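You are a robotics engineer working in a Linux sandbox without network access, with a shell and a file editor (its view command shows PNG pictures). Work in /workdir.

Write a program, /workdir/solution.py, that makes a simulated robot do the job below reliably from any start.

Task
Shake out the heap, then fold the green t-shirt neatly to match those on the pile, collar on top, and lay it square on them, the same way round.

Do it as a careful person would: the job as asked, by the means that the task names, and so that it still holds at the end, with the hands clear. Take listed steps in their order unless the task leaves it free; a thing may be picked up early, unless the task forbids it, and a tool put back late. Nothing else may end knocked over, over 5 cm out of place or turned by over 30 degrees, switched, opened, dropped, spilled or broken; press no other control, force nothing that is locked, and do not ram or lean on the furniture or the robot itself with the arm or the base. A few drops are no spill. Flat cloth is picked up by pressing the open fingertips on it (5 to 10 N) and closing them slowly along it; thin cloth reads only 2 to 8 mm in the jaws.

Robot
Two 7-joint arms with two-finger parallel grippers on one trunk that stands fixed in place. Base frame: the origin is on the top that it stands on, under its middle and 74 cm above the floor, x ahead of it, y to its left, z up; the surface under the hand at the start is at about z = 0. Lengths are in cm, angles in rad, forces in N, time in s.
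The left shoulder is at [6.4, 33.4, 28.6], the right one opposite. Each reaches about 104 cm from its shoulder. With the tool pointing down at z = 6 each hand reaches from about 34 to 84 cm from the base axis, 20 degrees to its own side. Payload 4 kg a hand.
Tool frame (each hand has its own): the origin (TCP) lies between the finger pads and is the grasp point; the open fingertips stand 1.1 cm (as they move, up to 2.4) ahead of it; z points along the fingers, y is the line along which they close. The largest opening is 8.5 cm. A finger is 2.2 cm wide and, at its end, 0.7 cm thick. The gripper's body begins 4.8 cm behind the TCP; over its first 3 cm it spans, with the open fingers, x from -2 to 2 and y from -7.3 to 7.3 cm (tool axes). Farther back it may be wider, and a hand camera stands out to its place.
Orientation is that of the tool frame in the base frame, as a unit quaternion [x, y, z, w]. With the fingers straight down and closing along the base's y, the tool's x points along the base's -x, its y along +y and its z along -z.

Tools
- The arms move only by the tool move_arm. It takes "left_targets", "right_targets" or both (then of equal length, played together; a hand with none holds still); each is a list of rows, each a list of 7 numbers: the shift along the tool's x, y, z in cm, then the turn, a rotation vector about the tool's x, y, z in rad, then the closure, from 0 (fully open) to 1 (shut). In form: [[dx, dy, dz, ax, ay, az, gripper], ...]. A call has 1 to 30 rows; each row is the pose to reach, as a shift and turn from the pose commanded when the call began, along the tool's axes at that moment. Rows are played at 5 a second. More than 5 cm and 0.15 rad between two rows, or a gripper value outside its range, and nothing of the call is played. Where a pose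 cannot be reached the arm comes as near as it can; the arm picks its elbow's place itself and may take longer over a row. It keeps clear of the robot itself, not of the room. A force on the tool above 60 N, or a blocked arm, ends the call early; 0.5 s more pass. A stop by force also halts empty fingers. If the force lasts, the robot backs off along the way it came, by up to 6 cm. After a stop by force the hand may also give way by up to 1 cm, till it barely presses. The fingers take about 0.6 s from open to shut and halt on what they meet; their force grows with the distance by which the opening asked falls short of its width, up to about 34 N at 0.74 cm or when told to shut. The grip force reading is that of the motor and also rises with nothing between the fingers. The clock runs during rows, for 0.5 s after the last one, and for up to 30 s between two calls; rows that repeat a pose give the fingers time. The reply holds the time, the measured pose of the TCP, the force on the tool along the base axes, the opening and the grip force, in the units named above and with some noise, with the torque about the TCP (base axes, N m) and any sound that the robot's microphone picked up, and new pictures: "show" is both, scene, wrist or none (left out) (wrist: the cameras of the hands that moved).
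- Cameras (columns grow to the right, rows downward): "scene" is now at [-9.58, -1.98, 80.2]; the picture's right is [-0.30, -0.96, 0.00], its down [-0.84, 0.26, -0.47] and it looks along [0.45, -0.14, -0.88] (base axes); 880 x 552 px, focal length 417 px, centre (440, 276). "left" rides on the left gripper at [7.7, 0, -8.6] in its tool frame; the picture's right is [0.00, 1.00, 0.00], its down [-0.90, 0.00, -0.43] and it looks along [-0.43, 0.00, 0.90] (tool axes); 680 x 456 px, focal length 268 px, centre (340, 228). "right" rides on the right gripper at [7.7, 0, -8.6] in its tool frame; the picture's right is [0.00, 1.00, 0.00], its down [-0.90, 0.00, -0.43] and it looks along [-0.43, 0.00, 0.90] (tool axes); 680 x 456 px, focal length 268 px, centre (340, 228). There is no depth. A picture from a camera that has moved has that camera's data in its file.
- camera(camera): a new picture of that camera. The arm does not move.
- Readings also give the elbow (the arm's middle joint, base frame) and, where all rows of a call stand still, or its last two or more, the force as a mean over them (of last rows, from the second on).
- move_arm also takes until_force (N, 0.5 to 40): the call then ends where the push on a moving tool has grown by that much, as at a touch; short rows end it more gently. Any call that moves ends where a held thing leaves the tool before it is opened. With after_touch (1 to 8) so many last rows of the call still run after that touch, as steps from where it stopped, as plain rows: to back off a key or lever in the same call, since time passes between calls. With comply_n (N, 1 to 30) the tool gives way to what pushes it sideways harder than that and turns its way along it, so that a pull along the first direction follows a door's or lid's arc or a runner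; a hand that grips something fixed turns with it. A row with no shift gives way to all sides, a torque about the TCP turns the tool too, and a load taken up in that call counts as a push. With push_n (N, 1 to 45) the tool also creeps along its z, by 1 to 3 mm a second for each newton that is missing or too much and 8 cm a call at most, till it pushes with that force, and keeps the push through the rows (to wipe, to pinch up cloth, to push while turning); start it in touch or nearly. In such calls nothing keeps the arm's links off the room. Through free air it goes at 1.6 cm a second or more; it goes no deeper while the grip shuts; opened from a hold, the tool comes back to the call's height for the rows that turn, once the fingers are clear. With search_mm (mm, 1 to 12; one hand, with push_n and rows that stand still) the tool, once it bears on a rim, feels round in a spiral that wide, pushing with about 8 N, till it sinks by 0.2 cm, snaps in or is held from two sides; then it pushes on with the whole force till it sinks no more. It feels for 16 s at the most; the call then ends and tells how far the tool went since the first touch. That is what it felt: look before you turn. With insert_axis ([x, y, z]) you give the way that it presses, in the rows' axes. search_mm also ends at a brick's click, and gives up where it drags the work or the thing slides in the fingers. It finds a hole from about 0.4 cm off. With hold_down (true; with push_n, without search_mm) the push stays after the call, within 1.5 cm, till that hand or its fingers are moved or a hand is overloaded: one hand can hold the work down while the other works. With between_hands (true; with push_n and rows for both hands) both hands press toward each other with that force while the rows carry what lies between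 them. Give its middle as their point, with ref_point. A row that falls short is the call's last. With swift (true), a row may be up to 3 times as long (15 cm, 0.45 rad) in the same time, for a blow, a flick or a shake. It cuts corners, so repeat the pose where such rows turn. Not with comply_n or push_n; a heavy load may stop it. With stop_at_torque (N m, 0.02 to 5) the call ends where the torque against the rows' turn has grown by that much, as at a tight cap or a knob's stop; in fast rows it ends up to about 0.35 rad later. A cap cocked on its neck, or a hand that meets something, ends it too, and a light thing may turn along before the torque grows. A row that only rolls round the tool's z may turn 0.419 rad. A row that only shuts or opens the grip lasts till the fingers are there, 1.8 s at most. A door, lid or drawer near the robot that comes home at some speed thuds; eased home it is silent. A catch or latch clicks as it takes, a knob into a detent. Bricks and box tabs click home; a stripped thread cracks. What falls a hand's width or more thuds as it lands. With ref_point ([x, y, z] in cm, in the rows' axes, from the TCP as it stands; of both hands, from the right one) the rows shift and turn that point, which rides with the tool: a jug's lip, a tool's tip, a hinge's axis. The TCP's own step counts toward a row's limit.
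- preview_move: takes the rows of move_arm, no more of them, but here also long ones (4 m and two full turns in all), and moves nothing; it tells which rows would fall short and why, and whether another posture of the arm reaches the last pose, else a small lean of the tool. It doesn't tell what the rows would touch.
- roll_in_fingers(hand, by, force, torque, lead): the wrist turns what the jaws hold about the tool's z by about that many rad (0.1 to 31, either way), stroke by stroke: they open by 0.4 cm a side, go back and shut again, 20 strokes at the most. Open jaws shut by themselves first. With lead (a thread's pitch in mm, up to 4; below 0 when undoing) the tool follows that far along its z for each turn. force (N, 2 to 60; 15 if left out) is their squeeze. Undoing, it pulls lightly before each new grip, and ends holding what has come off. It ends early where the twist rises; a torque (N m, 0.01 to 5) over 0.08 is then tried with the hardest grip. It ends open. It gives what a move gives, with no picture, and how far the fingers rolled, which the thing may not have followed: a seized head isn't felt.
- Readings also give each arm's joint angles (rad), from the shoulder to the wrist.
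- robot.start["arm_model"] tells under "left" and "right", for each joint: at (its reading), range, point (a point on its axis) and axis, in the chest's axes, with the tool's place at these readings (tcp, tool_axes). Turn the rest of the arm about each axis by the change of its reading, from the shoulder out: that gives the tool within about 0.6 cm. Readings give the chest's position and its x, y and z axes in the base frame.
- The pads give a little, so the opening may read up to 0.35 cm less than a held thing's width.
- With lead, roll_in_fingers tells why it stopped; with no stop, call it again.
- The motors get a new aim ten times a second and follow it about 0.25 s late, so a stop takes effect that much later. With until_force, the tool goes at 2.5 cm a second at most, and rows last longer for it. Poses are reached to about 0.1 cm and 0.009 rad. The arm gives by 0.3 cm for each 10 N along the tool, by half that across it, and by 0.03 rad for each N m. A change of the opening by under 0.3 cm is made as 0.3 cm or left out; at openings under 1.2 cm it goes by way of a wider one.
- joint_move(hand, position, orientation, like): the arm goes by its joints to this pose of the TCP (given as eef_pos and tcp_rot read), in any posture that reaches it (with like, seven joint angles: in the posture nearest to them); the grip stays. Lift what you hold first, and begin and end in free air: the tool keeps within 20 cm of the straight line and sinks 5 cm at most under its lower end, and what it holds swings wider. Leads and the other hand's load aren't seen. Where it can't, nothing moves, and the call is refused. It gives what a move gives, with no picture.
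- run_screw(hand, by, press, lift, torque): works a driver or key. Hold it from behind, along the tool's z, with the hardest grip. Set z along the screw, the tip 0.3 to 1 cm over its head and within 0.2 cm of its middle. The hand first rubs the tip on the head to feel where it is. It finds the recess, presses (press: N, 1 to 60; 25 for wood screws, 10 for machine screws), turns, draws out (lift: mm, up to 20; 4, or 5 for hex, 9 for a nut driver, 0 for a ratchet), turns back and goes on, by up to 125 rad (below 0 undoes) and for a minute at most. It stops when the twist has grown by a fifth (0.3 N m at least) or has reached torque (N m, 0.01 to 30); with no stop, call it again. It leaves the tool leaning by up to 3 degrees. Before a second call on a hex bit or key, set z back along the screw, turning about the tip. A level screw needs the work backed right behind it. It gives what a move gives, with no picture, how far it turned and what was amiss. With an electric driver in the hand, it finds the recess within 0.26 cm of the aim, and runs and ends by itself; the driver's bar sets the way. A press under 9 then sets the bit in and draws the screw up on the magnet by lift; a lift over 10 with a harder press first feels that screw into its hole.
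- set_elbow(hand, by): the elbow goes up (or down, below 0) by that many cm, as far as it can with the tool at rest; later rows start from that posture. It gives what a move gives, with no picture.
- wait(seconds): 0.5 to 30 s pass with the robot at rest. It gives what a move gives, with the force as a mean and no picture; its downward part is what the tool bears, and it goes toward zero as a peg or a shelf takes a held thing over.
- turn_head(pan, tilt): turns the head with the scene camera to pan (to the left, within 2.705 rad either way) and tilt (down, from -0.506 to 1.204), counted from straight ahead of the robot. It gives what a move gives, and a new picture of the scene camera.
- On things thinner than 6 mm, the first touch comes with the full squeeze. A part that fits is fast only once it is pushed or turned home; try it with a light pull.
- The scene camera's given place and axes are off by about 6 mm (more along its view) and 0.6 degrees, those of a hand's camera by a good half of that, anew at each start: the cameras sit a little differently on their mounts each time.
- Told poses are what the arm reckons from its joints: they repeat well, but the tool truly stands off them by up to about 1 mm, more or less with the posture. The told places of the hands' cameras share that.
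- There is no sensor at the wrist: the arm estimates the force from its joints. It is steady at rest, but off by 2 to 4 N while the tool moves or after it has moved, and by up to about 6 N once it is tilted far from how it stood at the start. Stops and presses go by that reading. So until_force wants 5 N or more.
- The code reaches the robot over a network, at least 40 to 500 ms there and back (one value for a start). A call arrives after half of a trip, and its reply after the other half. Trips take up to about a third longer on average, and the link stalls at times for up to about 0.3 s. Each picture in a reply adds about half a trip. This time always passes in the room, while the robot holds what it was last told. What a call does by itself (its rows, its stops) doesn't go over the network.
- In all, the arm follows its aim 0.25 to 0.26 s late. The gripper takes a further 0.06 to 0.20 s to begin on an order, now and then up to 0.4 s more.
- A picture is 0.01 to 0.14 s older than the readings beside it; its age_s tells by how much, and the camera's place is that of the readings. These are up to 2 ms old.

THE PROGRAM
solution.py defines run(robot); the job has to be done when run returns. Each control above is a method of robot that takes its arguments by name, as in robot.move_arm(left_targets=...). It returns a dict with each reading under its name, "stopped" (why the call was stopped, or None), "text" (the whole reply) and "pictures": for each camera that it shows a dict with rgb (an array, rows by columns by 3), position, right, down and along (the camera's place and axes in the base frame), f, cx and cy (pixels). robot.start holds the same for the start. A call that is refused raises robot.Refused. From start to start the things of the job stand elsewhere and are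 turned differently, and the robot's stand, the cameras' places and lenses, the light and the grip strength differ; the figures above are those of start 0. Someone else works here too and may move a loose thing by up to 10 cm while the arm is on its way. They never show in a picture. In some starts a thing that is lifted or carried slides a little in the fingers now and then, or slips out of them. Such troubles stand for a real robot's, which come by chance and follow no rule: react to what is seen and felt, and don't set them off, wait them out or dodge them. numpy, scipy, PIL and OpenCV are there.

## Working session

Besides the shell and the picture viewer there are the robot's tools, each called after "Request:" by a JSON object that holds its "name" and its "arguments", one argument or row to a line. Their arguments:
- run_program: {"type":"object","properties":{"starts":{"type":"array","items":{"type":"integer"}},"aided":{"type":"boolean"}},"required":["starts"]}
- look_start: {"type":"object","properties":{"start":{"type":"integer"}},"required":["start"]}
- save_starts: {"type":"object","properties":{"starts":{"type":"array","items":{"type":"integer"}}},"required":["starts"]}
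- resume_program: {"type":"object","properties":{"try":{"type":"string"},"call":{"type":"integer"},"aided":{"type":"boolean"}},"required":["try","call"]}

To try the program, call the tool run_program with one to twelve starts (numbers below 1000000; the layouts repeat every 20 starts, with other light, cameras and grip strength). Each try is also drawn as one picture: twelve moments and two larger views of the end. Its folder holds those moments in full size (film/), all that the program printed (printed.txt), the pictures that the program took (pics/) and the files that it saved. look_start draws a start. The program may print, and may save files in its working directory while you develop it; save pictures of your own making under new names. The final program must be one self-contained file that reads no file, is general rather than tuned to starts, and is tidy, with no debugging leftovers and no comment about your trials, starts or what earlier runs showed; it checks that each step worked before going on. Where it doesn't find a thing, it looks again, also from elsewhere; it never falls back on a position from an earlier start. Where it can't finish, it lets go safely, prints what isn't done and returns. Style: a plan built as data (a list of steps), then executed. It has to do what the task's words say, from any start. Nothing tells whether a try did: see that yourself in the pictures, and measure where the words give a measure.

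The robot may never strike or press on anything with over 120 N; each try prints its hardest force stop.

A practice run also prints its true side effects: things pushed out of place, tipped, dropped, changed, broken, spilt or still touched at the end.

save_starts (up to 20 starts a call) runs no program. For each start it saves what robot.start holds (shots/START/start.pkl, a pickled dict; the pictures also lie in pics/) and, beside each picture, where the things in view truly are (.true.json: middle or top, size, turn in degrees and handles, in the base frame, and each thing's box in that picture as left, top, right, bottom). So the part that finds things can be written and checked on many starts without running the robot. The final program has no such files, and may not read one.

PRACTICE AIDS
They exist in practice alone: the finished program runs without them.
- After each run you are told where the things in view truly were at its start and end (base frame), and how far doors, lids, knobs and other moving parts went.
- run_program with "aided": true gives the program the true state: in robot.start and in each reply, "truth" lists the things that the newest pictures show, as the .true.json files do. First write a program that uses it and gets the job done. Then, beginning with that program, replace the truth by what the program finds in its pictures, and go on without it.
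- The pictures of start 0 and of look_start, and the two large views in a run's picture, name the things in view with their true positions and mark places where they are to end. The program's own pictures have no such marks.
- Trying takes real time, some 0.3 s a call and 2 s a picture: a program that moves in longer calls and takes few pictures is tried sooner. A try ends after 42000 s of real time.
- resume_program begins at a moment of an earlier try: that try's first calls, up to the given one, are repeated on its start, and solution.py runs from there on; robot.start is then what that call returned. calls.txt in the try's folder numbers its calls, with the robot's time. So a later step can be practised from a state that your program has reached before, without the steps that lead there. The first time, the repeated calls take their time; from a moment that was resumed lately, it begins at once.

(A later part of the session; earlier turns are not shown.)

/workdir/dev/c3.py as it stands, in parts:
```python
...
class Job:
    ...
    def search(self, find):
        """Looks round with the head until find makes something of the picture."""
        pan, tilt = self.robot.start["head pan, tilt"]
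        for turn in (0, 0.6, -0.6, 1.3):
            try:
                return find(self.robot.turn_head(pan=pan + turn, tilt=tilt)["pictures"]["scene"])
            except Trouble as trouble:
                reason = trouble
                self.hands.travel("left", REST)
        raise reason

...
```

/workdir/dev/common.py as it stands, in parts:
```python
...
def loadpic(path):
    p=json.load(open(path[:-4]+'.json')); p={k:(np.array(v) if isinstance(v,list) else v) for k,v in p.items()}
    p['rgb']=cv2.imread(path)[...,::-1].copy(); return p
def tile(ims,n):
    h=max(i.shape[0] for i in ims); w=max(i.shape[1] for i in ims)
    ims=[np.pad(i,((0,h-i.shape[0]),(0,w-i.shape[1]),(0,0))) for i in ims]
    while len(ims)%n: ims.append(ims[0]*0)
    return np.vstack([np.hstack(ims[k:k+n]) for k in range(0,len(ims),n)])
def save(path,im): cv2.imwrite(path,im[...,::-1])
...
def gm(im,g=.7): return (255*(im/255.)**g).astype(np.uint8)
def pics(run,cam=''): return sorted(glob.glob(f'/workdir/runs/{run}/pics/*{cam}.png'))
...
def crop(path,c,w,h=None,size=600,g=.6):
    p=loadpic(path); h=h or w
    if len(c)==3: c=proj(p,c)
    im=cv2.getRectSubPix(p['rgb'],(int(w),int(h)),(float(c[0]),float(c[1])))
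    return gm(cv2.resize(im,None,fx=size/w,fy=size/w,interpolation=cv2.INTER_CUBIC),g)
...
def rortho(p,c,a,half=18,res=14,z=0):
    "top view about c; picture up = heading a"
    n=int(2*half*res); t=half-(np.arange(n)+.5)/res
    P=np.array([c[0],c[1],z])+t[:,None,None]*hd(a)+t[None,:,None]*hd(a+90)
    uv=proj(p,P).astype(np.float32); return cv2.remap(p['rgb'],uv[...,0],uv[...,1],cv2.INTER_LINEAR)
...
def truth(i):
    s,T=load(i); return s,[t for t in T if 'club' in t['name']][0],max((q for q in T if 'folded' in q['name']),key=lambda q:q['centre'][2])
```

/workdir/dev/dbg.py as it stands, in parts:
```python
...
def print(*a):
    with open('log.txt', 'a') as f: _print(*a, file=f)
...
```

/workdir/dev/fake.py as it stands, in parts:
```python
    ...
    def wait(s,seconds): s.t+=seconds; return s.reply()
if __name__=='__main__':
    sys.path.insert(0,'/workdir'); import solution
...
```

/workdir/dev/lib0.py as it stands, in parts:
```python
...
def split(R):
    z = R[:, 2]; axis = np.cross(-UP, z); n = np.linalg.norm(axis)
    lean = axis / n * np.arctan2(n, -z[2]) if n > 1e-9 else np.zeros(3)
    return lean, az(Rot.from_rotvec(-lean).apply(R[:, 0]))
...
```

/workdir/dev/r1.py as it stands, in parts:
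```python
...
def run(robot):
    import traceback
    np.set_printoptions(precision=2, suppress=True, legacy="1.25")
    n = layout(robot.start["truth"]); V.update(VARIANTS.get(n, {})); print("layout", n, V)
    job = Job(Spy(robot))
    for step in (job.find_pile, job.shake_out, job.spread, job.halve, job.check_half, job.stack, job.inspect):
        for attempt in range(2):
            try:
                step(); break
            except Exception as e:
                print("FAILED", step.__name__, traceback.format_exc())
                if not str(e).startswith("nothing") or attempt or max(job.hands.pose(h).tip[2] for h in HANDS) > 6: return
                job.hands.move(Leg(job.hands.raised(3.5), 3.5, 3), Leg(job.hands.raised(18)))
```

```bash
cd /workdir/dev; cat ../runs/008_start13/pics/064_right.json; echo; ls ../runs/008_start13; sed -n '/^#44/,/^#50/p' ../runs/008_start13/log.txt | cut -c1-250
```

```text
{"position": [20.61, 2.61, 48.01], "right": [0.4193, -0.9079, -0.0021], "down": [-0.864, -0.3997, 0.3064], "along": [-0.279, -0.1267, -0.952], "f": 268.5, "cx": 340.0, "cy": 228.0, "age_s": 0.035}
calls.txt
film
film.png
log.txt
pics
printed.txt
solution.py
#44 halve/pinch move_arm rows=13 t=131.1 real=2343  
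    l p=[15.17, 13.32, 5.62] F=[-0.7, -0.1, -0.5] w=0.33 g=30.7 q=[0.99, 0.44, -0.18, 2.45, 0.21, 0.38, 0.2] 
    r p=[15.18, -12.01, 5.6] F=[0.2, -0.2, -2.2] w=0.4 g=7.5 q=[1.22, 0.43, 0.08, 2.45, -0.08, 0.35, -2.64]
    T [28.2, 0.5, 0.4] [[46.4, -13.6, 0.2], [42.1, 7.5, -12.4], [15.5, 20.2, 4.4], [20.3, -15.1, 0.8]] [11.6, 0.8, 0.4] 0.75
#45 halve move_arm rows=10 t=134.1 real=2451  
    l p=[16.12, 14.61, 44.4] F=[-1.0, -0.2, -2.7] w=0.33 g=30.8 q=[0.7, -0.25, -0.24, 1.61, -0.06, 1.76, 0.2] 
    r p=[26.77, -8.59, 44.47] F=[-0.8, -0.9, -2.5] w=0.4 g=6.8 q=[1.04, 0.02, 0.18, 1.4, -0.0, 1.72, -2.0]
    T [20.9, 3.2, 27.4] [[29.1, -6.3, 5.1], [13.8, 16.5, 6.1], [13.3, 22.9, 35.8], [26.9, -13.7, 34.1]] [19.2, 2.1, 38.2] 0.15
#46 halve/stretch move_arm rows=3 t=135.5 real=2494  
    l p=[15.77, 15.62, 44.4] F=[0.9, -2.1, -1.8] w=0.33 g=31.2 q=[0.69, -0.26, -0.23, 1.63, -0.06, 1.78, 0.2] 
    r p=[27.41, -9.31, 44.38] F=[-2.4, 1.2, 0.1] w=0.4 g=6.9 q=[1.02, 0.01, 0.19, 1.41, -0.0, 1.72, -1.96]
    T [21.6, 3.7, 27.6] [[28.4, -8.4, 4.8], [16.5, 18.5, 6.1], [12.7, 23.7, 35.7], [27.9, -15.0, 33.9]] [18.6, 1.9, 40.7] 0.15
half 13.8
#47 halve/shake move_arm rows=8 t=138.1 real=2569  
    l p=[15.71, 15.57, 44.38] F=[1.4, -0.9, 0.2] w=0.33 g=30.7 q=[0.68, -0.27, -0.24, 1.63, -0.06, 1.77, 0.22] 
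    r p=[27.26, -9.44, 44.38] F=[-1.0, 2.3, -0.3] w=0.4 g=6.0 q=[0.98, 0.01, 0.16, 1.41, -0.0, 1.72, -1.96]
    T [21.5, 3.7, 27.5] [[28.8, -8.2, 4.8], [17.2, 18.7, 6.0], [13.2, 23.7, 35.6], [27.2, -14.7, 33.8]] [18.5, 1.8, 40.7] 0.15
#48 halve/release move_arm rows=24 t=144.1 real=2769  
    l p=[12.45, 13.78, 3.71] F=[-0.5, -0.7, 1.1] w=0.33 g=31.3 q=[0.48, 0.66, -0.2, 2.46, -0.67, 0.44, 1.13] 
    r p=[23.99, -11.03, 3.69] F=[-3.2, 1.2, -0.4] w=0.4 g=5.9 q=[0.83, 0.77, 0.15, 1.93, -0.28, 0.98, -1.61]
    T [21.1, 3.4, 0.9] [[18.4, -13.2, 0.2], [6.7, 14.8, 0.2], [14.2, 23.2, 0.1], [30.4, -13.2, 0.9]] [13.9, -0.5, 1.3] 0.51
#49 halve/release move_arm rows=7 t=146.7 real=2839  
    l p=[12.28, 14.07, 18.71] F=[-0.6, -1.2, -1.8] w=3.52 g=0.0 q=[0.4, 0.11, -0.15, 2.38, -0.5, 1.01, 0.92] 
    r p=[23.94, -10.95, 18.63] F=[-2.5, -0.2, -0.1] w=3.48 g=0.0 q=[0.86, 0.47, 0.19, 1.82, -0.2, 1.37, -1.71]
    T [21.1, 3.6, 0.9] [[18.2, -13.1, 0.2], [6.8, 15.0, 0.2], [14.1, 23.4, 0.1], [30.3, -13.3, 0.9]] [13.2, -0.2, 1.0] 0.52
#50 check_half/see_half/see_shirt/look/travel joint_move rows=0 t=149.4 real=2846  
```

```bash
cd /workdir/dev; cat > v8.py <<'E'
from common import *
import re,sys,os
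def tagged(run):
    "[(tag, {cam: path})] in order"
    P=pics(run); G={}
    for p in P:
        b=os.path.basename(p); G.setdefault(int(b[:3]),{})[b[4:-4]]=p
    G=[G[k] for k in sorted(G) if k]
    L=[l.split() for l in open(f'/workdir/runs/{run}/log.txt') if l.startswith('#')]
    out=[]
    for l in L:
        tag,name=l[1],l[2]
        if 'REFUSED' in l: continue
        has=name in('turn_head','camera') or (name=='move_arm' and ('PIC' in l or (run<'009' and (tag.split('/')[-1] in('pinch','shake','release','stack')))))
        if has and G: out.append((tag+':'+name,G.pop(0)))
    return out
def get(run,tag,k=0,cam='right'):
    T=[g for t,g in tagged(run) if re.search(tag,t) and cam in g]
    return T[k][cam] if len(T)>k>=-len(T) else None
def top(path,c,a,half=26,res=8,z=.4,label=''):
    im=gm(rortho(loadpic(path),c,a,half,res,z),.6) if path else np.zeros((int(2*half*res),)*2+(3,),np.uint8)
    cv2.putText(im,label,(4,14),0,.5,(255,0,0),1); return im
S8=[0,1,2,3,6,7,11,13,14,15,16,19]
if __name__=='__main__':
    save('/workdir/pics/a.png',tile([top(get(f'008_start{s}','^spread/see_shirt'),(27,0),25,label=str(s)) for s in S8],4))
    save('/workdir/pics/b.png',tile([top(get(f'008_start{s}','^halve/see_shirt'),(28,0),0,label=str(s)) for s in S8],4))
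    save('/workdir/pics/c.png',tile([top(get(f'008_start{s}','^check_half/see_half'),(21,3),25,label=str(s)) for s in S8],4))
    save('/workdir/pics/d.png',tile([top(get(f'008_start{s}','^stack/see_half'),(21,3),25,label=str(s)) for s in S8],4))
E
python3 v8.py
```

```text
(no output)
```

View /workdir/pics/a.png

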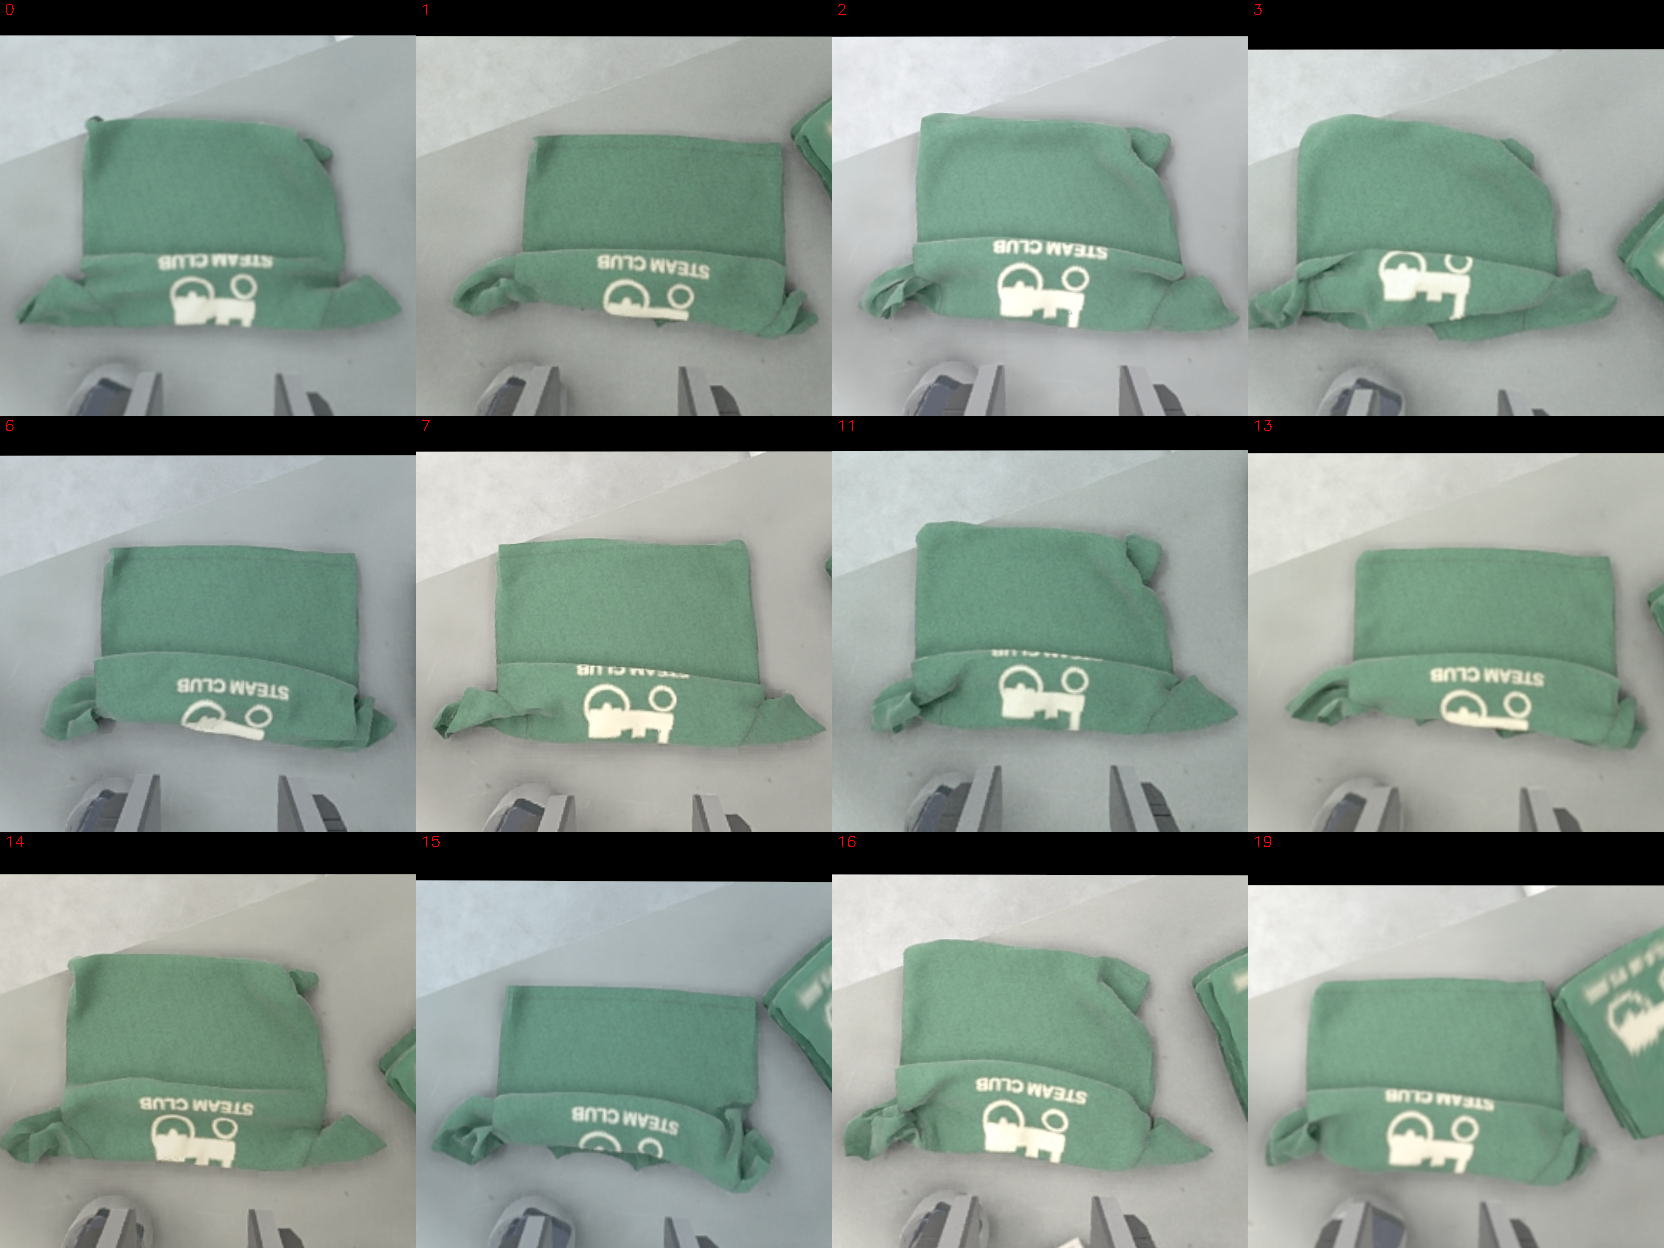

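View /workdir/pics/b.png

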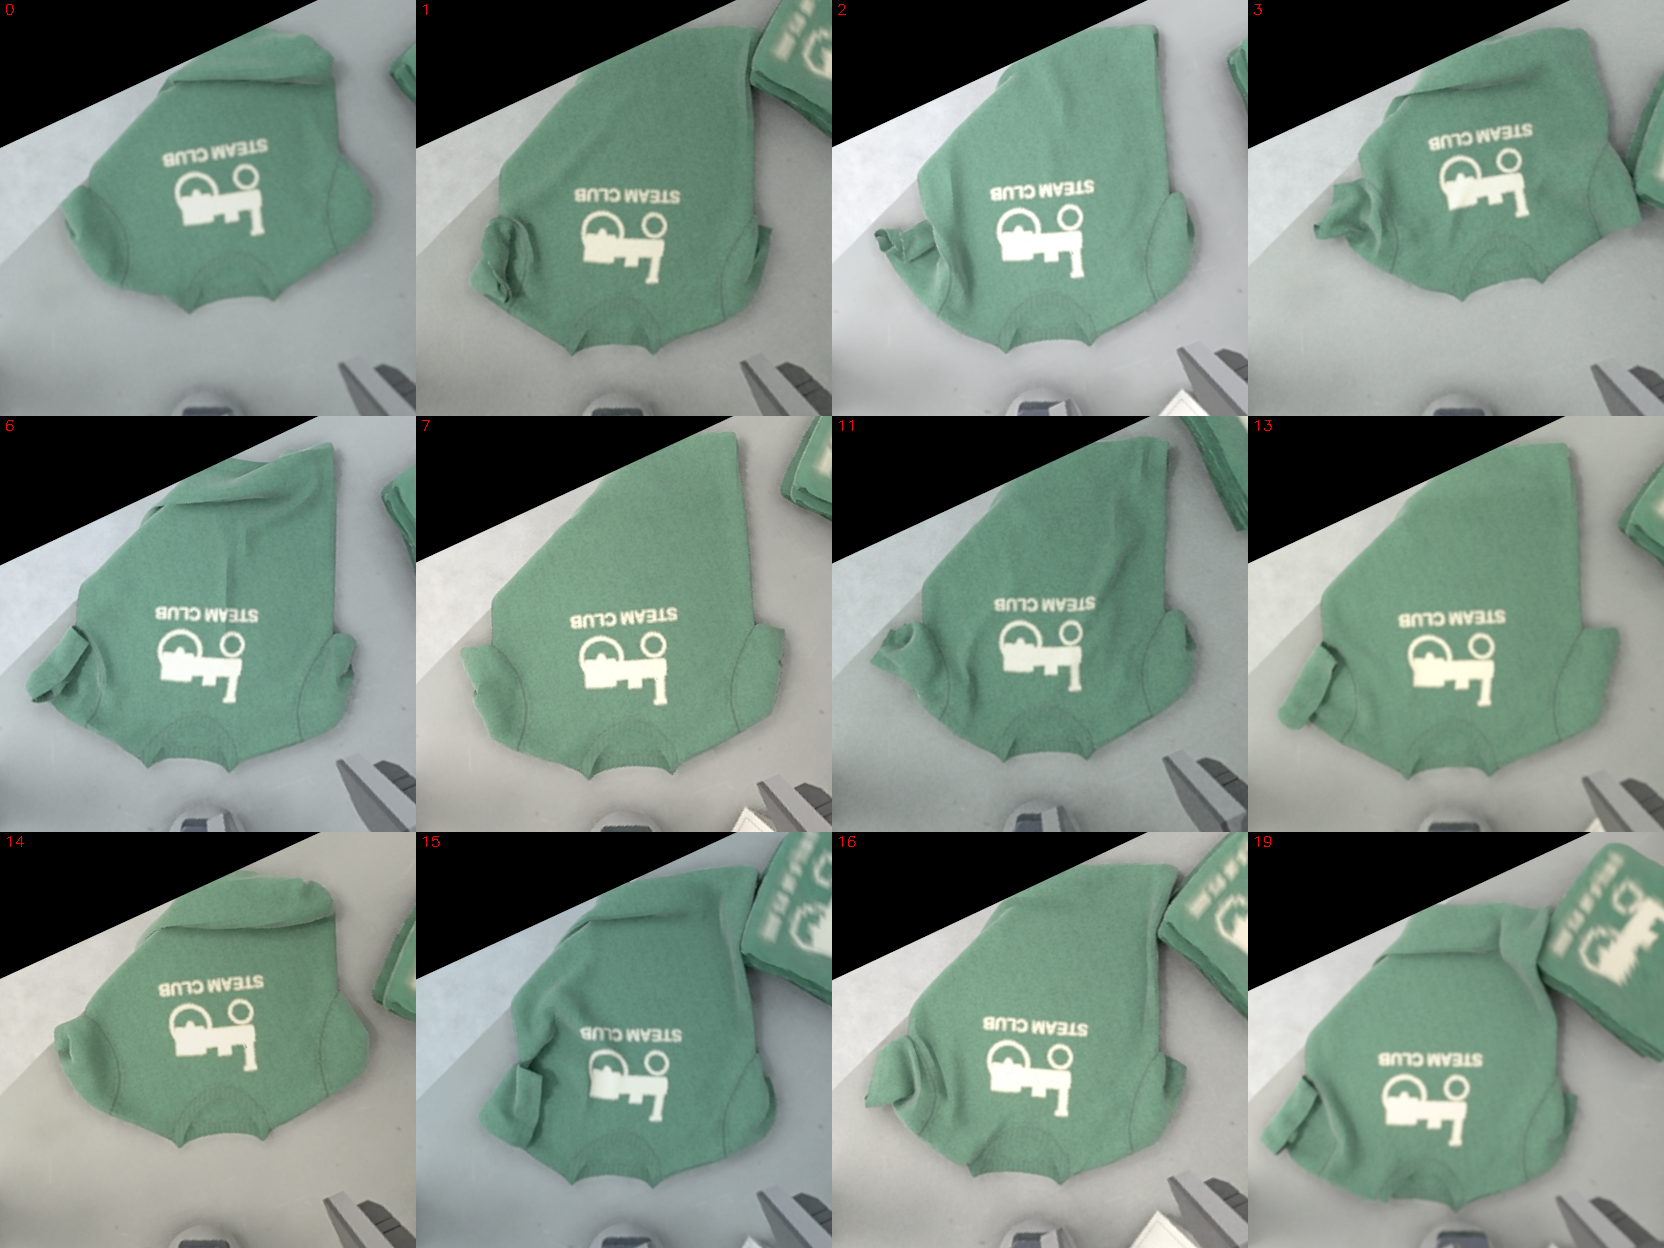

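View /workdir/pics/c.png

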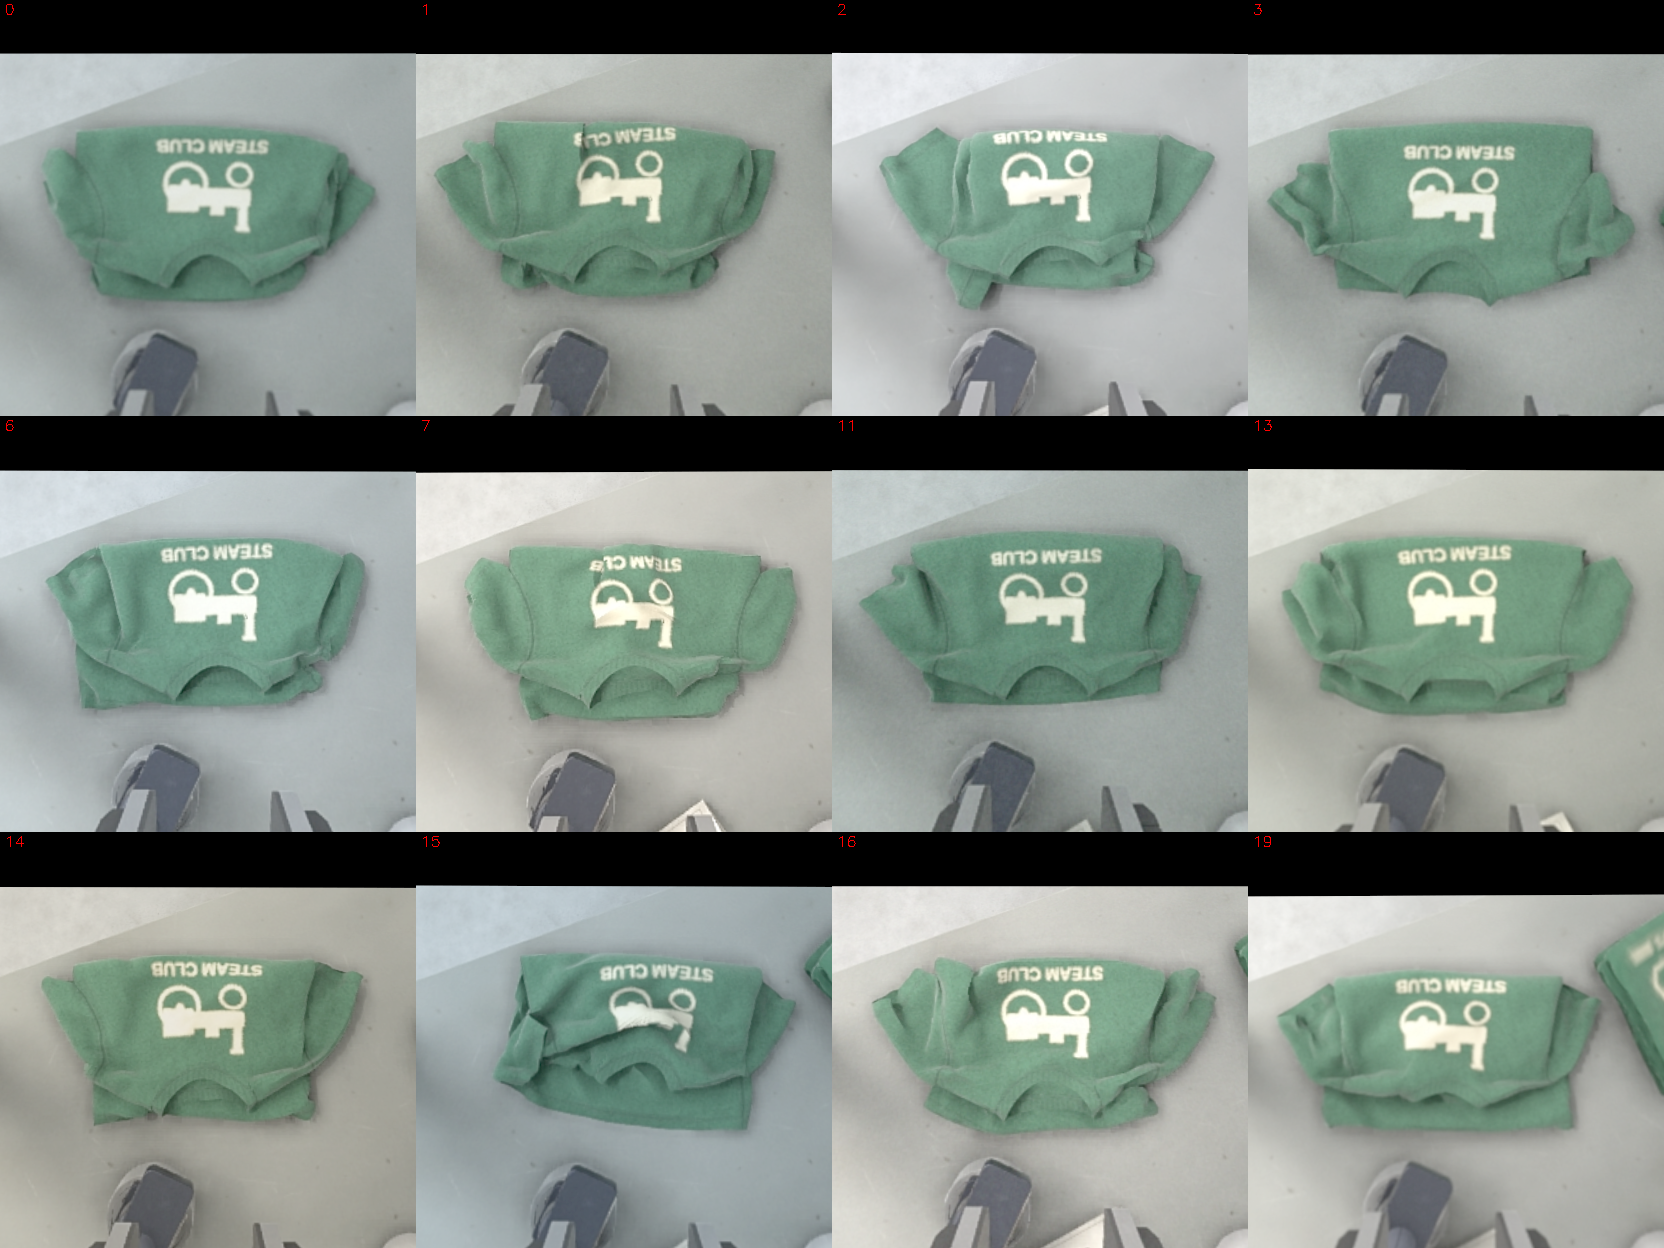

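```bash
cd /workdir/dev; cat > t.py <<'E'
from v8 import *
ims=[]
for s in (13,3,7,0):
    r=f'008_start{s}'; _,sh,pl=truth(s)
    for k in range(3): ims.append(crop(get(r,'^inspect',k),np.array(pl['centre'])+[0,0,1.5],230,size=440))
    ims.append(crop(get(r,'^inspect',0,'scene'),np.array(pl['centre'])+[0,0,1.5],150,size=440))
save('/workdir/pics/a.png',tile(ims,4))
E
python3 t.py
```

```text
(no output)
```

View /workdir/pics/a.png

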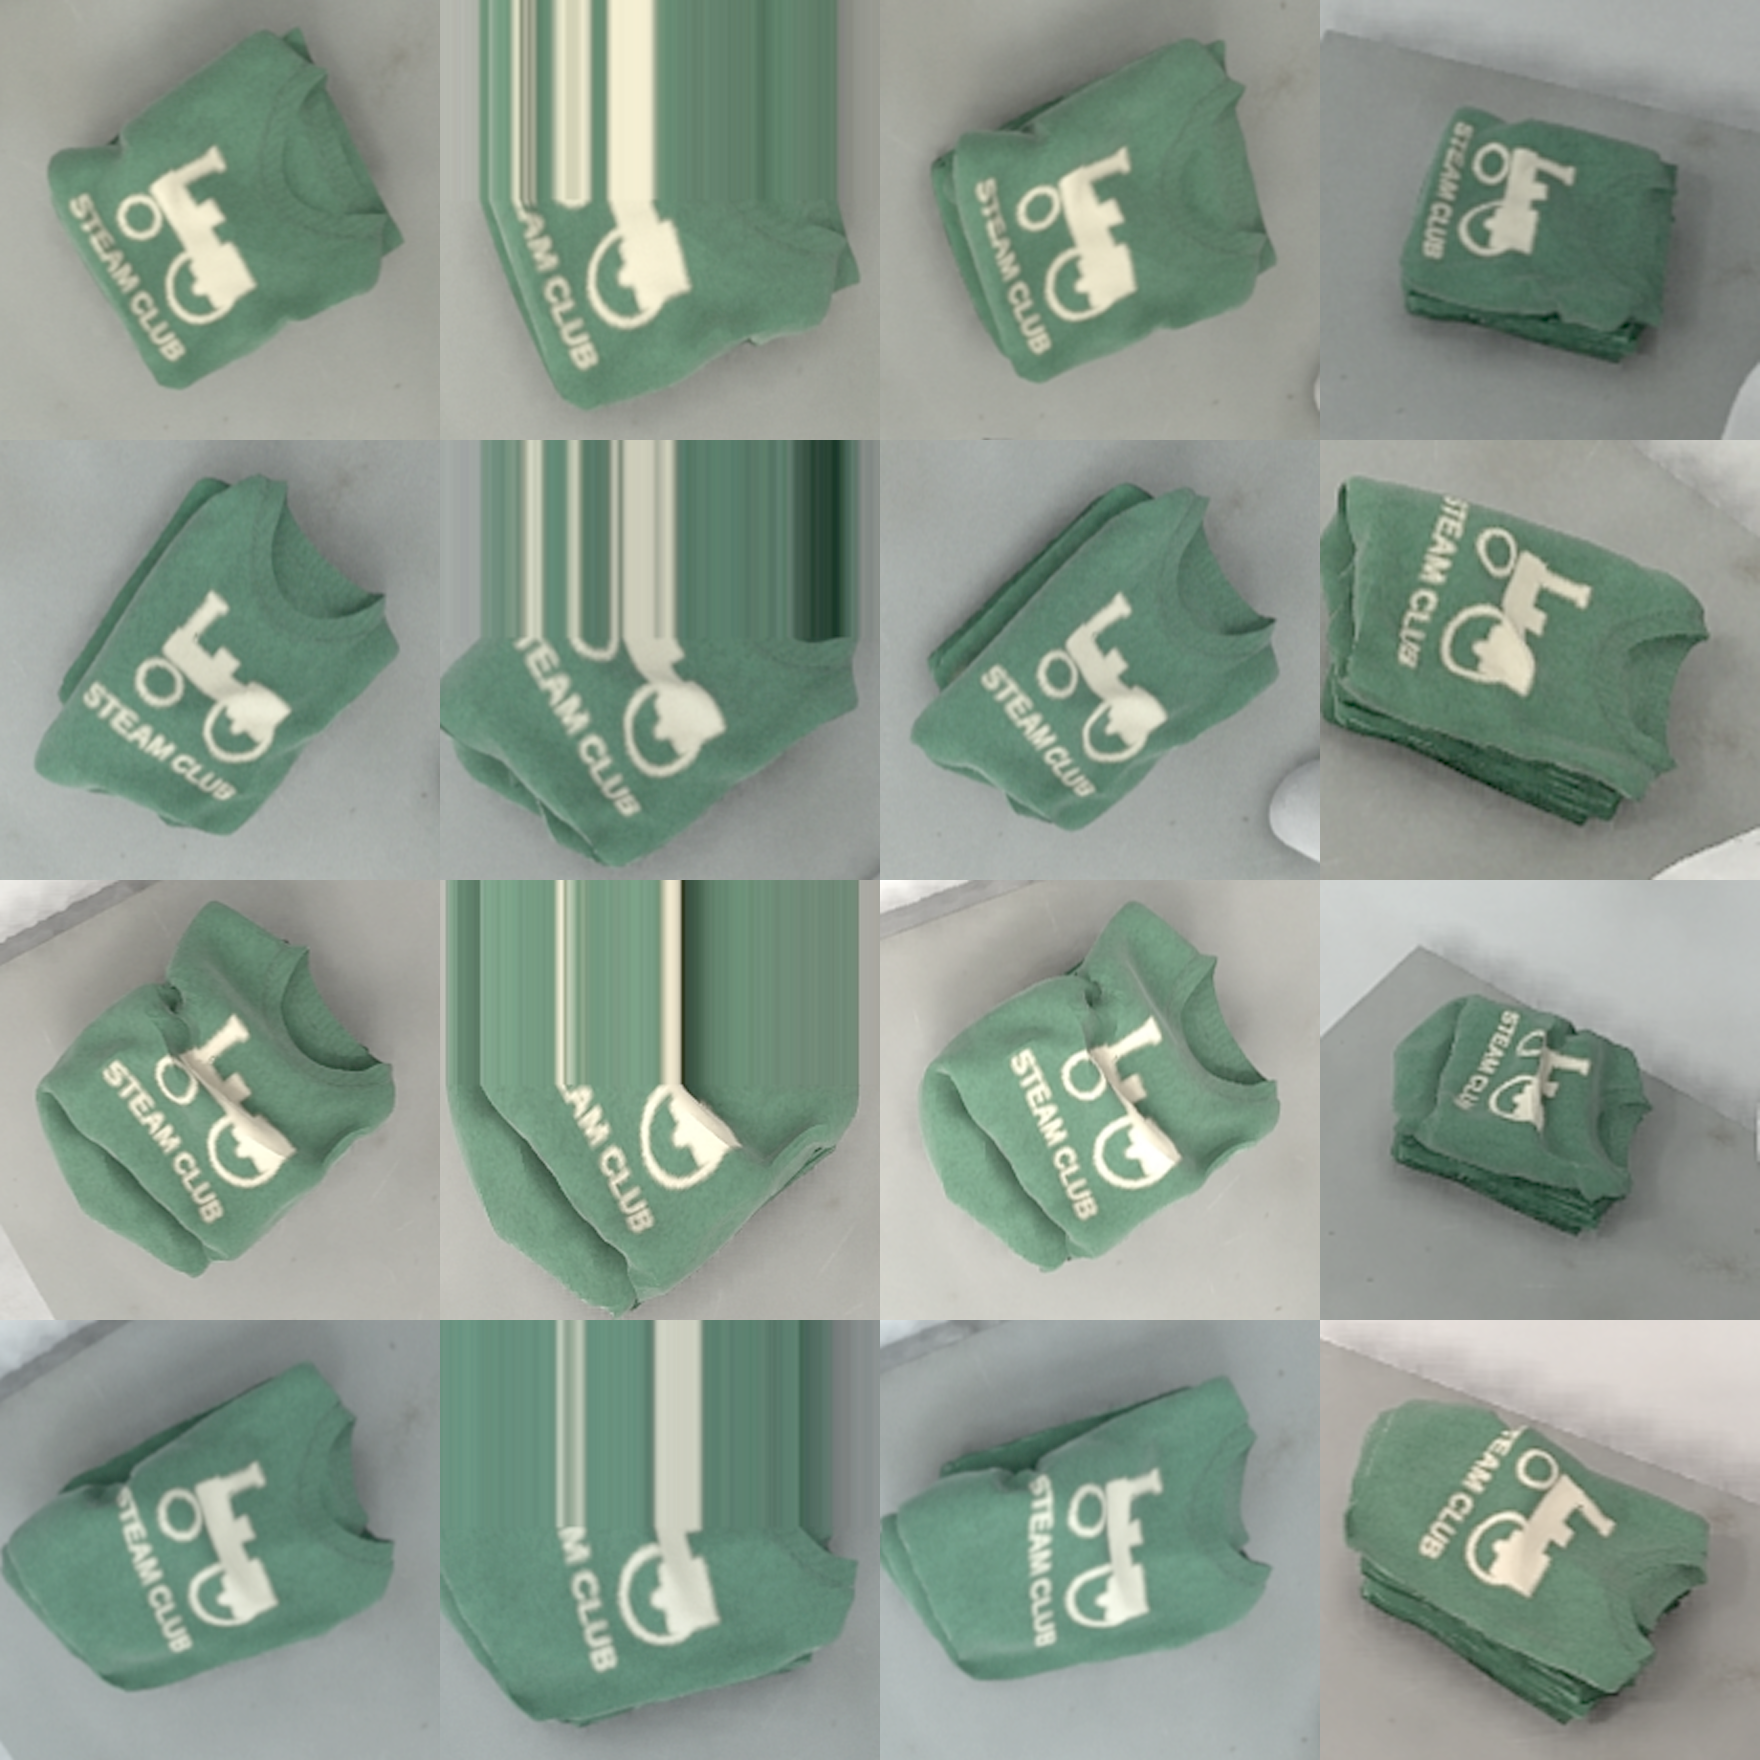

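```bash
cd /workdir/dev; cat > t.py <<'E'
from v8 import *
import ast
def log(run):
    out=[]
    for l in open(f'/workdir/runs/{run}/log.txt'):
        if l.startswith('#'): out.append(dict(tag=l.split()[1],name=l.split()[2],n=l.split()[0]))
        elif l.startswith('    T '):
            m=re.match(r'\s+T (\[.*?\]) (\[\[.*\]\]) (\[.*?\]) (.*)',l); out[-1].update(c=np.array(eval(m[1])),k=np.array(eval(m[2])),neck=np.array(eval(m[3])),open=float(m[4]))
        elif re.match(r'    [lr] p=',l):
            m=re.match(r'\s+(.) p=(\[.*?\]) F=(\[.*?\]) w=(\S+) g=(\S+) q=(\[.*\])',l); out[-1][m[1]]=dict(p=np.array(eval(m[2])),F=np.array(eval(m[3])),w=float(m[4]),g=float(m[5]),q=eval(m[6]))
    return out
if __name__=='__main__':
  for s in S8:
    L=log(f'008_start{s}')
    print('==',s,open(f'/workdir/runs/008_start{s}/log.txt').readline()[8:].replace("'",''),end='')
    for tag in('shake_out','spread','halve'):
        P=[e for e in L if e['tag']==tag+'/pinch' and e['name']=='move_arm'][0]; R=[e for e in L if e['tag']==tag+'/release']; S=[e for e in L if e['tag']==tag+'/stretch'][0]; K=[e for e in L if e['tag']==tag+'/shake'][0]
        print(f"  {tag:9} w {P['l']['w']:.2f} {P['r']['w']:.2f} stretchF {np.round(S['l']['F'][:2]-S['r']['F'][:2],1)} hang: hem z {K['k'][:2,2]} neck {K['neck'][2]} open {R[0].get('open')} {R[1].get('open')}",end='')
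        if tag=='halve':
            f=lambda p:np.round([(p-[17,1,0])@hd(25),(p-[17,1,0])@hd(115),p[2]],1)
            print(' hem',f(R[1]['k'][0]),f(R[1]['k'][1]),'neck',f(R[0]['neck']),f(R[1]['neck']),end='')
        print()
E
python3 t.py; cp t.py lg.py
```

```text
== 0  {pinch: 3.2, pinch4: 3.2, half1: 23, hem_in: 3.5, stretch2: 1.0, shoulder: 7.0, stretch3: 1.0, tilt: 30, redo: 1, side: 1, a: 9.2, turn: 17.5, grip_s: 7.0}
  shake_out w 0.29 0.29 stretchF [ 0.3 -0.4] hang: hem z [ 9.2 10.1] neck 29.8 open 0.54 0.6
  spread    w 0.38 0.45 stretchF [-1.1 -3.3] hang: hem z [44.3 40.6] neck 10.3 open 0.63 0.62
  halve     w 0.32 0.32 stretchF [ 3.4 -4.5] hang: hem z [5.9 6.2] neck 41.7 open 0.46 0.48 hem [ -3.2 -11.9   0.2] [-2.9 13.8  0.2] neck [-3.2 -0.   1.9] [-3.5  0.1  0.6]
== 1  {pinch: 3.2, pinch4: 3.2, half1: 23, hem_in: 3.5, stretch2: 1.0, shoulder: 7.0, stretch3: 1.0, tilt: 50, redo: 1, side: 1, a: 9.2, turn: 17.5, grip_s: 7.0}
  shake_out w 0.29 0.32 stretchF [ 1.5 -6.7] hang: hem z [13.5 13.6] neck 30.2 open 0.49 0.53
  spread    w 0.43 0.35 stretchF [-1.2 -4.8] hang: hem z [42.7 42.2] neck 5.5 open 0.73 0.74
  halve     w 0.32 0.23 stretchF [ 2.1 -1.1] hang: hem z [4.4 5.2] neck 41.8 open 0.46 0.47 hem [ -3.  -12.3   0.3] [-4.7 13.4  0.2] neck [-2.5  0.4  2.6] [-2.7  0.7  2.4]
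== 2  {pinch: 3.2, pinch4: 3.2, half1: 23, hem_in: 3.5, stretch2: 0.3, shoulder: 5.5, stretch3: 0.3, tilt: 30, redo: 1, side: 1, a: 9.2, turn: 17.5, grip_s: 7.0}
  shake_out w 0.43 0.29 stretchF [ 1.3 -2.8] hang: hem z [ 9.7 11. ] neck 29.1 open 0.53 0.59
  spread    w 0.43 0.41 stretchF [-0.5 -1.1] hang: hem z [43.  42.8] neck 6.3 open 0.73 0.74
  halve     w 0.36 0.29 stretchF [ 0.3 -2.2] hang: hem z [4.5 4.7] neck 41.1 open 0.43 0.43 hem [ -3.2 -13.4   0.2] [-7.6 10.5  1.8] neck [-2.3  0.1  1.6] [-2.4 -0.4  1.1]
== 3  {pinch: 3.2, pinch4: 3.2, half1: 23, hem_in: 3.5, stretch2: 1.0, shoulder: 8.5, stretch3: 1.0, tilt: 50, redo: 1, side: 1, a: 9.2, turn: 17.5, grip_s: 7.0}
  shake_out w 0.37 0.27 stretchF [ 1.  -5.5] hang: hem z [ 9.9 10.9] neck 29.9 open 0.54 0.58
  spread    w 0.24 0.31 stretchF [ 2.1 -2.4] hang: hem z [35.  38.6] neck 11.3 open 0.58 0.6
  halve     w 0.41 0.41 stretchF [ 3.1 -4.3] hang: hem z [7.9 5.9] neck 40.1 open 0.49 0.52 hem [ -3.5 -16.6   0.3] [-5.2 15.   0.2] neck [-4.3  0.   2.3] [-5.7  1.2  0.5]
== 6  {pinch: 3.2, pinch4: 4.2, half1: 23, hem_in: 3.5, stretch2: 1.0, shoulder: 7.0, stretch3: 0.3, tilt: 30, redo: 1, side: 1, a: 9.2, turn: 17.5, grip_s: 7.0}
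  shake_out w 0.44 0.27 stretchF [  4.4 -11. ] hang: hem z [13.4 13.8] neck 30.1 open 0.48 0.53
  spread    w 0.32 0.32 stretchF [ 1.5 -6.3] hang: hem z [42.9 44.8] neck 4.9 open 0.76 0.77
  halve     w 0.27 0.27 stretchF [ 2.8 -4. ] hang: hem z [5.3 6. ] neck 40.4 open 0.45 0.46 hem [ -3.8 -13.3   0.8] [-6.2 14.8  0.2] neck [-3.1 -0.5  0.8] [-3.2 -0.7  0.8]
== 7  {pinch: 3.2, pinch4: 3.2, half1: 24, hem_in: 2.5, stretch2: 1.0, shoulder: 7.0, stretch3: 1.0, tilt: 30, redo: 1, side: 1, a: 9.2, turn: 16, grip_s: 7.0}
  shake_out w 0.28 0.32 stretchF [ 1.  -1.5] hang: hem z [11.  12.4] neck 31.4 open 0.54 0.59
  spread    w 0.32 0.32 stretchF [-2.  -2.8] hang: hem z [42.9 42.1] neck 5.7 open 0.78 0.78
  halve     w 0.32 0.32 stretchF [ 2.1 -4.8] hang: hem z [5.4 4.8] neck 40.9 open 0.48 0.48 hem [ -2.1 -11.6   0.2] [-5.3 10.8  0.2] neck [-2.9  0.2  1.9] [-3.6 -0.9  1.6]
== 11 1 {pinch: 3.2, pinch4: 3.2, half1: 23, hem_in: 3.5, stretch2: 1.0, shoulder: 7.0, stretch3: 1.0, tilt: 30, redo: 1, side: -1, a: 9.2, turn: 17.5, grip_s: 7.0}
  shake_out w 0.40 0.36 stretchF [ 0.9 -2.3] hang: hem z [10.  11.3] neck 30.4 open 0.54 0.59
  spread    w 0.36 0.48 stretchF [-0.8 -6.3] hang: hem z [43.  41.6] neck 6.8 open 0.74 0.74
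  halve     w 0.36 0.24 stretchF [-1.  -6.1] hang: hem z [5.7 5.7] neck 41.6 open 0.48 0.5 hem [ -4.3 -14.4   0.2] [-5.2 13.   0.2] neck [-3.3 -0.1  1.8] [-3.8 -0.2  0.7]
== 13 3 {pinch: 3.2, pinch4: 4.2, half1: 23, hem_in: 2.5, stretch2: 1.0, shoulder: 8.5, stretch3: 1.0, tilt: 30, redo: 1, side: 1, a: 9.2, turn: 17.5, grip_s: 7.0}
  shake_out w 0.29 0.40 stretchF [ 2.8 -6.2] hang: hem z [13.4 13.7] neck 30.4 open 0.48 0.51
  spread    w 0.24 0.24 stretchF [ 1.  -3.6] hang: hem z [42.4 43.3] neck 4.9 open 0.78 0.78
  halve     w 0.33 0.40 stretchF [ 3.3 -3.3] hang: hem z [4.8 6. ] neck 40.7 open 0.51 0.52 hem [ -4.9 -13.3   0.2] [-3.3 17.   0.2] neck [-3.4 -0.   1.3] [-4.   0.5  1. ]
== 14 4 {pinch: 3.2, pinch4: 3.2, half1: 23, hem_in: 3.5, stretch2: 1.0, shoulder: 5.5, stretch3: 1.0, tilt: 50, redo: 1, side: 1, a: 9.2, turn: 17.5, grip_s: 7.0}
  shake_out w 0.36 0.36 stretchF [ 1.7 -5.3] hang: hem z [ 9.5 10. ] neck 29.4 open 0.54 0.6
  spread    w 0.36 0.48 stretchF [ 0.2 -2.6] hang: hem z [43.8 40.8] neck 10.2 open 0.65 0.63
  halve     w 0.36 0.25 stretchF [ 2.  -2.9] hang: hem z [5.2 4.6] neck 41.5 open 0.42 0.44 hem [ -4.6 -13.1   0.3] [-5.7 12.1  0.2] neck [-3.   0.3  1.7] [-2.9  0.1  1.3]
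== 15 5 {pinch: 3.2, pinch4: 3.2, half1: 24, hem_in: 3.5, stretch2: 0.3, shoulder: 7.0, stretch3: 1.0, tilt: 30, redo: 1, side: 1, a: 9.2, turn: 17.5, grip_s: 7.0}
  shake_out w 0.33 0.30 stretchF [ 2.6 -9.7] hang: hem z [14.9 14.6] neck 30.6 open 0.47 0.51
  spread    w 0.37 0.37 stretchF [ 1.3 -2.7] hang: hem z [43.1 41.8] neck 5.3 open 0.72 0.71
  halve     w 0.37 0.22 stretchF [ 0.6 -1.3] hang: hem z [5.5 8.6] neck 35.4 open 0.44 0.44 hem [ -6.5 -14.3   1. ] [-0.5 15.9  0.2] neck [ 2.1 -2.3  0.6] [ 2.3 -2.3  0.6]
== 16 6 {pinch: 3.2, pinch4: 3.2, half1: 23, hem_in: 2.5, stretch2: 1.0, shoulder: 7.0, stretch3: 1.0, tilt: 30, redo: 1, side: 1, a: 9.2, turn: 19, grip_s: 7.0}
  shake_out w 0.29 0.40 stretchF [-0.7 -2.6] hang: hem z [11.2 11.5] neck 31.4 open 0.54 0.59
  spread    w 0.43 0.36 stretchF [-0.1 -1.5] hang: hem z [43.9 41.4] neck 5.9 open 0.75 0.75
  halve     w 0.36 0.36 stretchF [ 1.9 -1.1] hang: hem z [4.9 5.4] neck 41.7 open 0.47 0.48 hem [ -4.5 -14.3   0.2] [-4.5 13.7  0.2] neck [-3.4 -1.2  2.3] [-4.5 -0.7  1.4]
== 19 9 {pinch: 3.2, pinch4: 3.2, half1: 23, hem_in: 3.5, stretch2: 1.0, shoulder: 7.0, stretch3: 1.0, tilt: 30, redo: 1, side: 1, a: 9.2, turn: 17.5, grip_s: 7.0}
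  shake_out w 0.33 0.36 stretchF [ 4. -9.] hang: hem z [12.2 13.9] neck 30.4 open 0.5 0.55
  spread    w 0.36 0.26 stretchF [ 1.6 -2.5] hang: hem z [42.5 42.4] neck 5.1 open 0.76 0.73
  halve     w 0.26 0.23 stretchF [1.5 0.4] hang: hem z [5.5 6. ] neck 38.0 open 0.45 0.46 hem [ -6.4 -14.8   0.2] [-6.1 16.2  0.2] neck [-0.5  2.5  1. ] [-0.4  2.5  1.1]
```

```bash
cd /workdir/dev; cat > t.py <<'E'
from v8 import *
ims=[]
for s in (3,13,1,15):
    r=f'008_start{s}'
    for tag,cam in (('^halve/pinch:move','left'),('^halve/shake','scene'),('^halve/release','left')):
        p=get(r,tag,0,cam)
        im=gm(loadpic(p)['rgb'],.6) if cam!='scene' else crop(p,(22,3,28),420,282,size=680)
        im=cv2.resize(im,(600,402)); cv2.putText(im,f'{s} {tag}',(4,14),0,.5,(255,0,0),1); ims.append(im)
save('/workdir/pics/a.png',tile(ims,3))
E
python3 t.py
```

```text
(no output)
```

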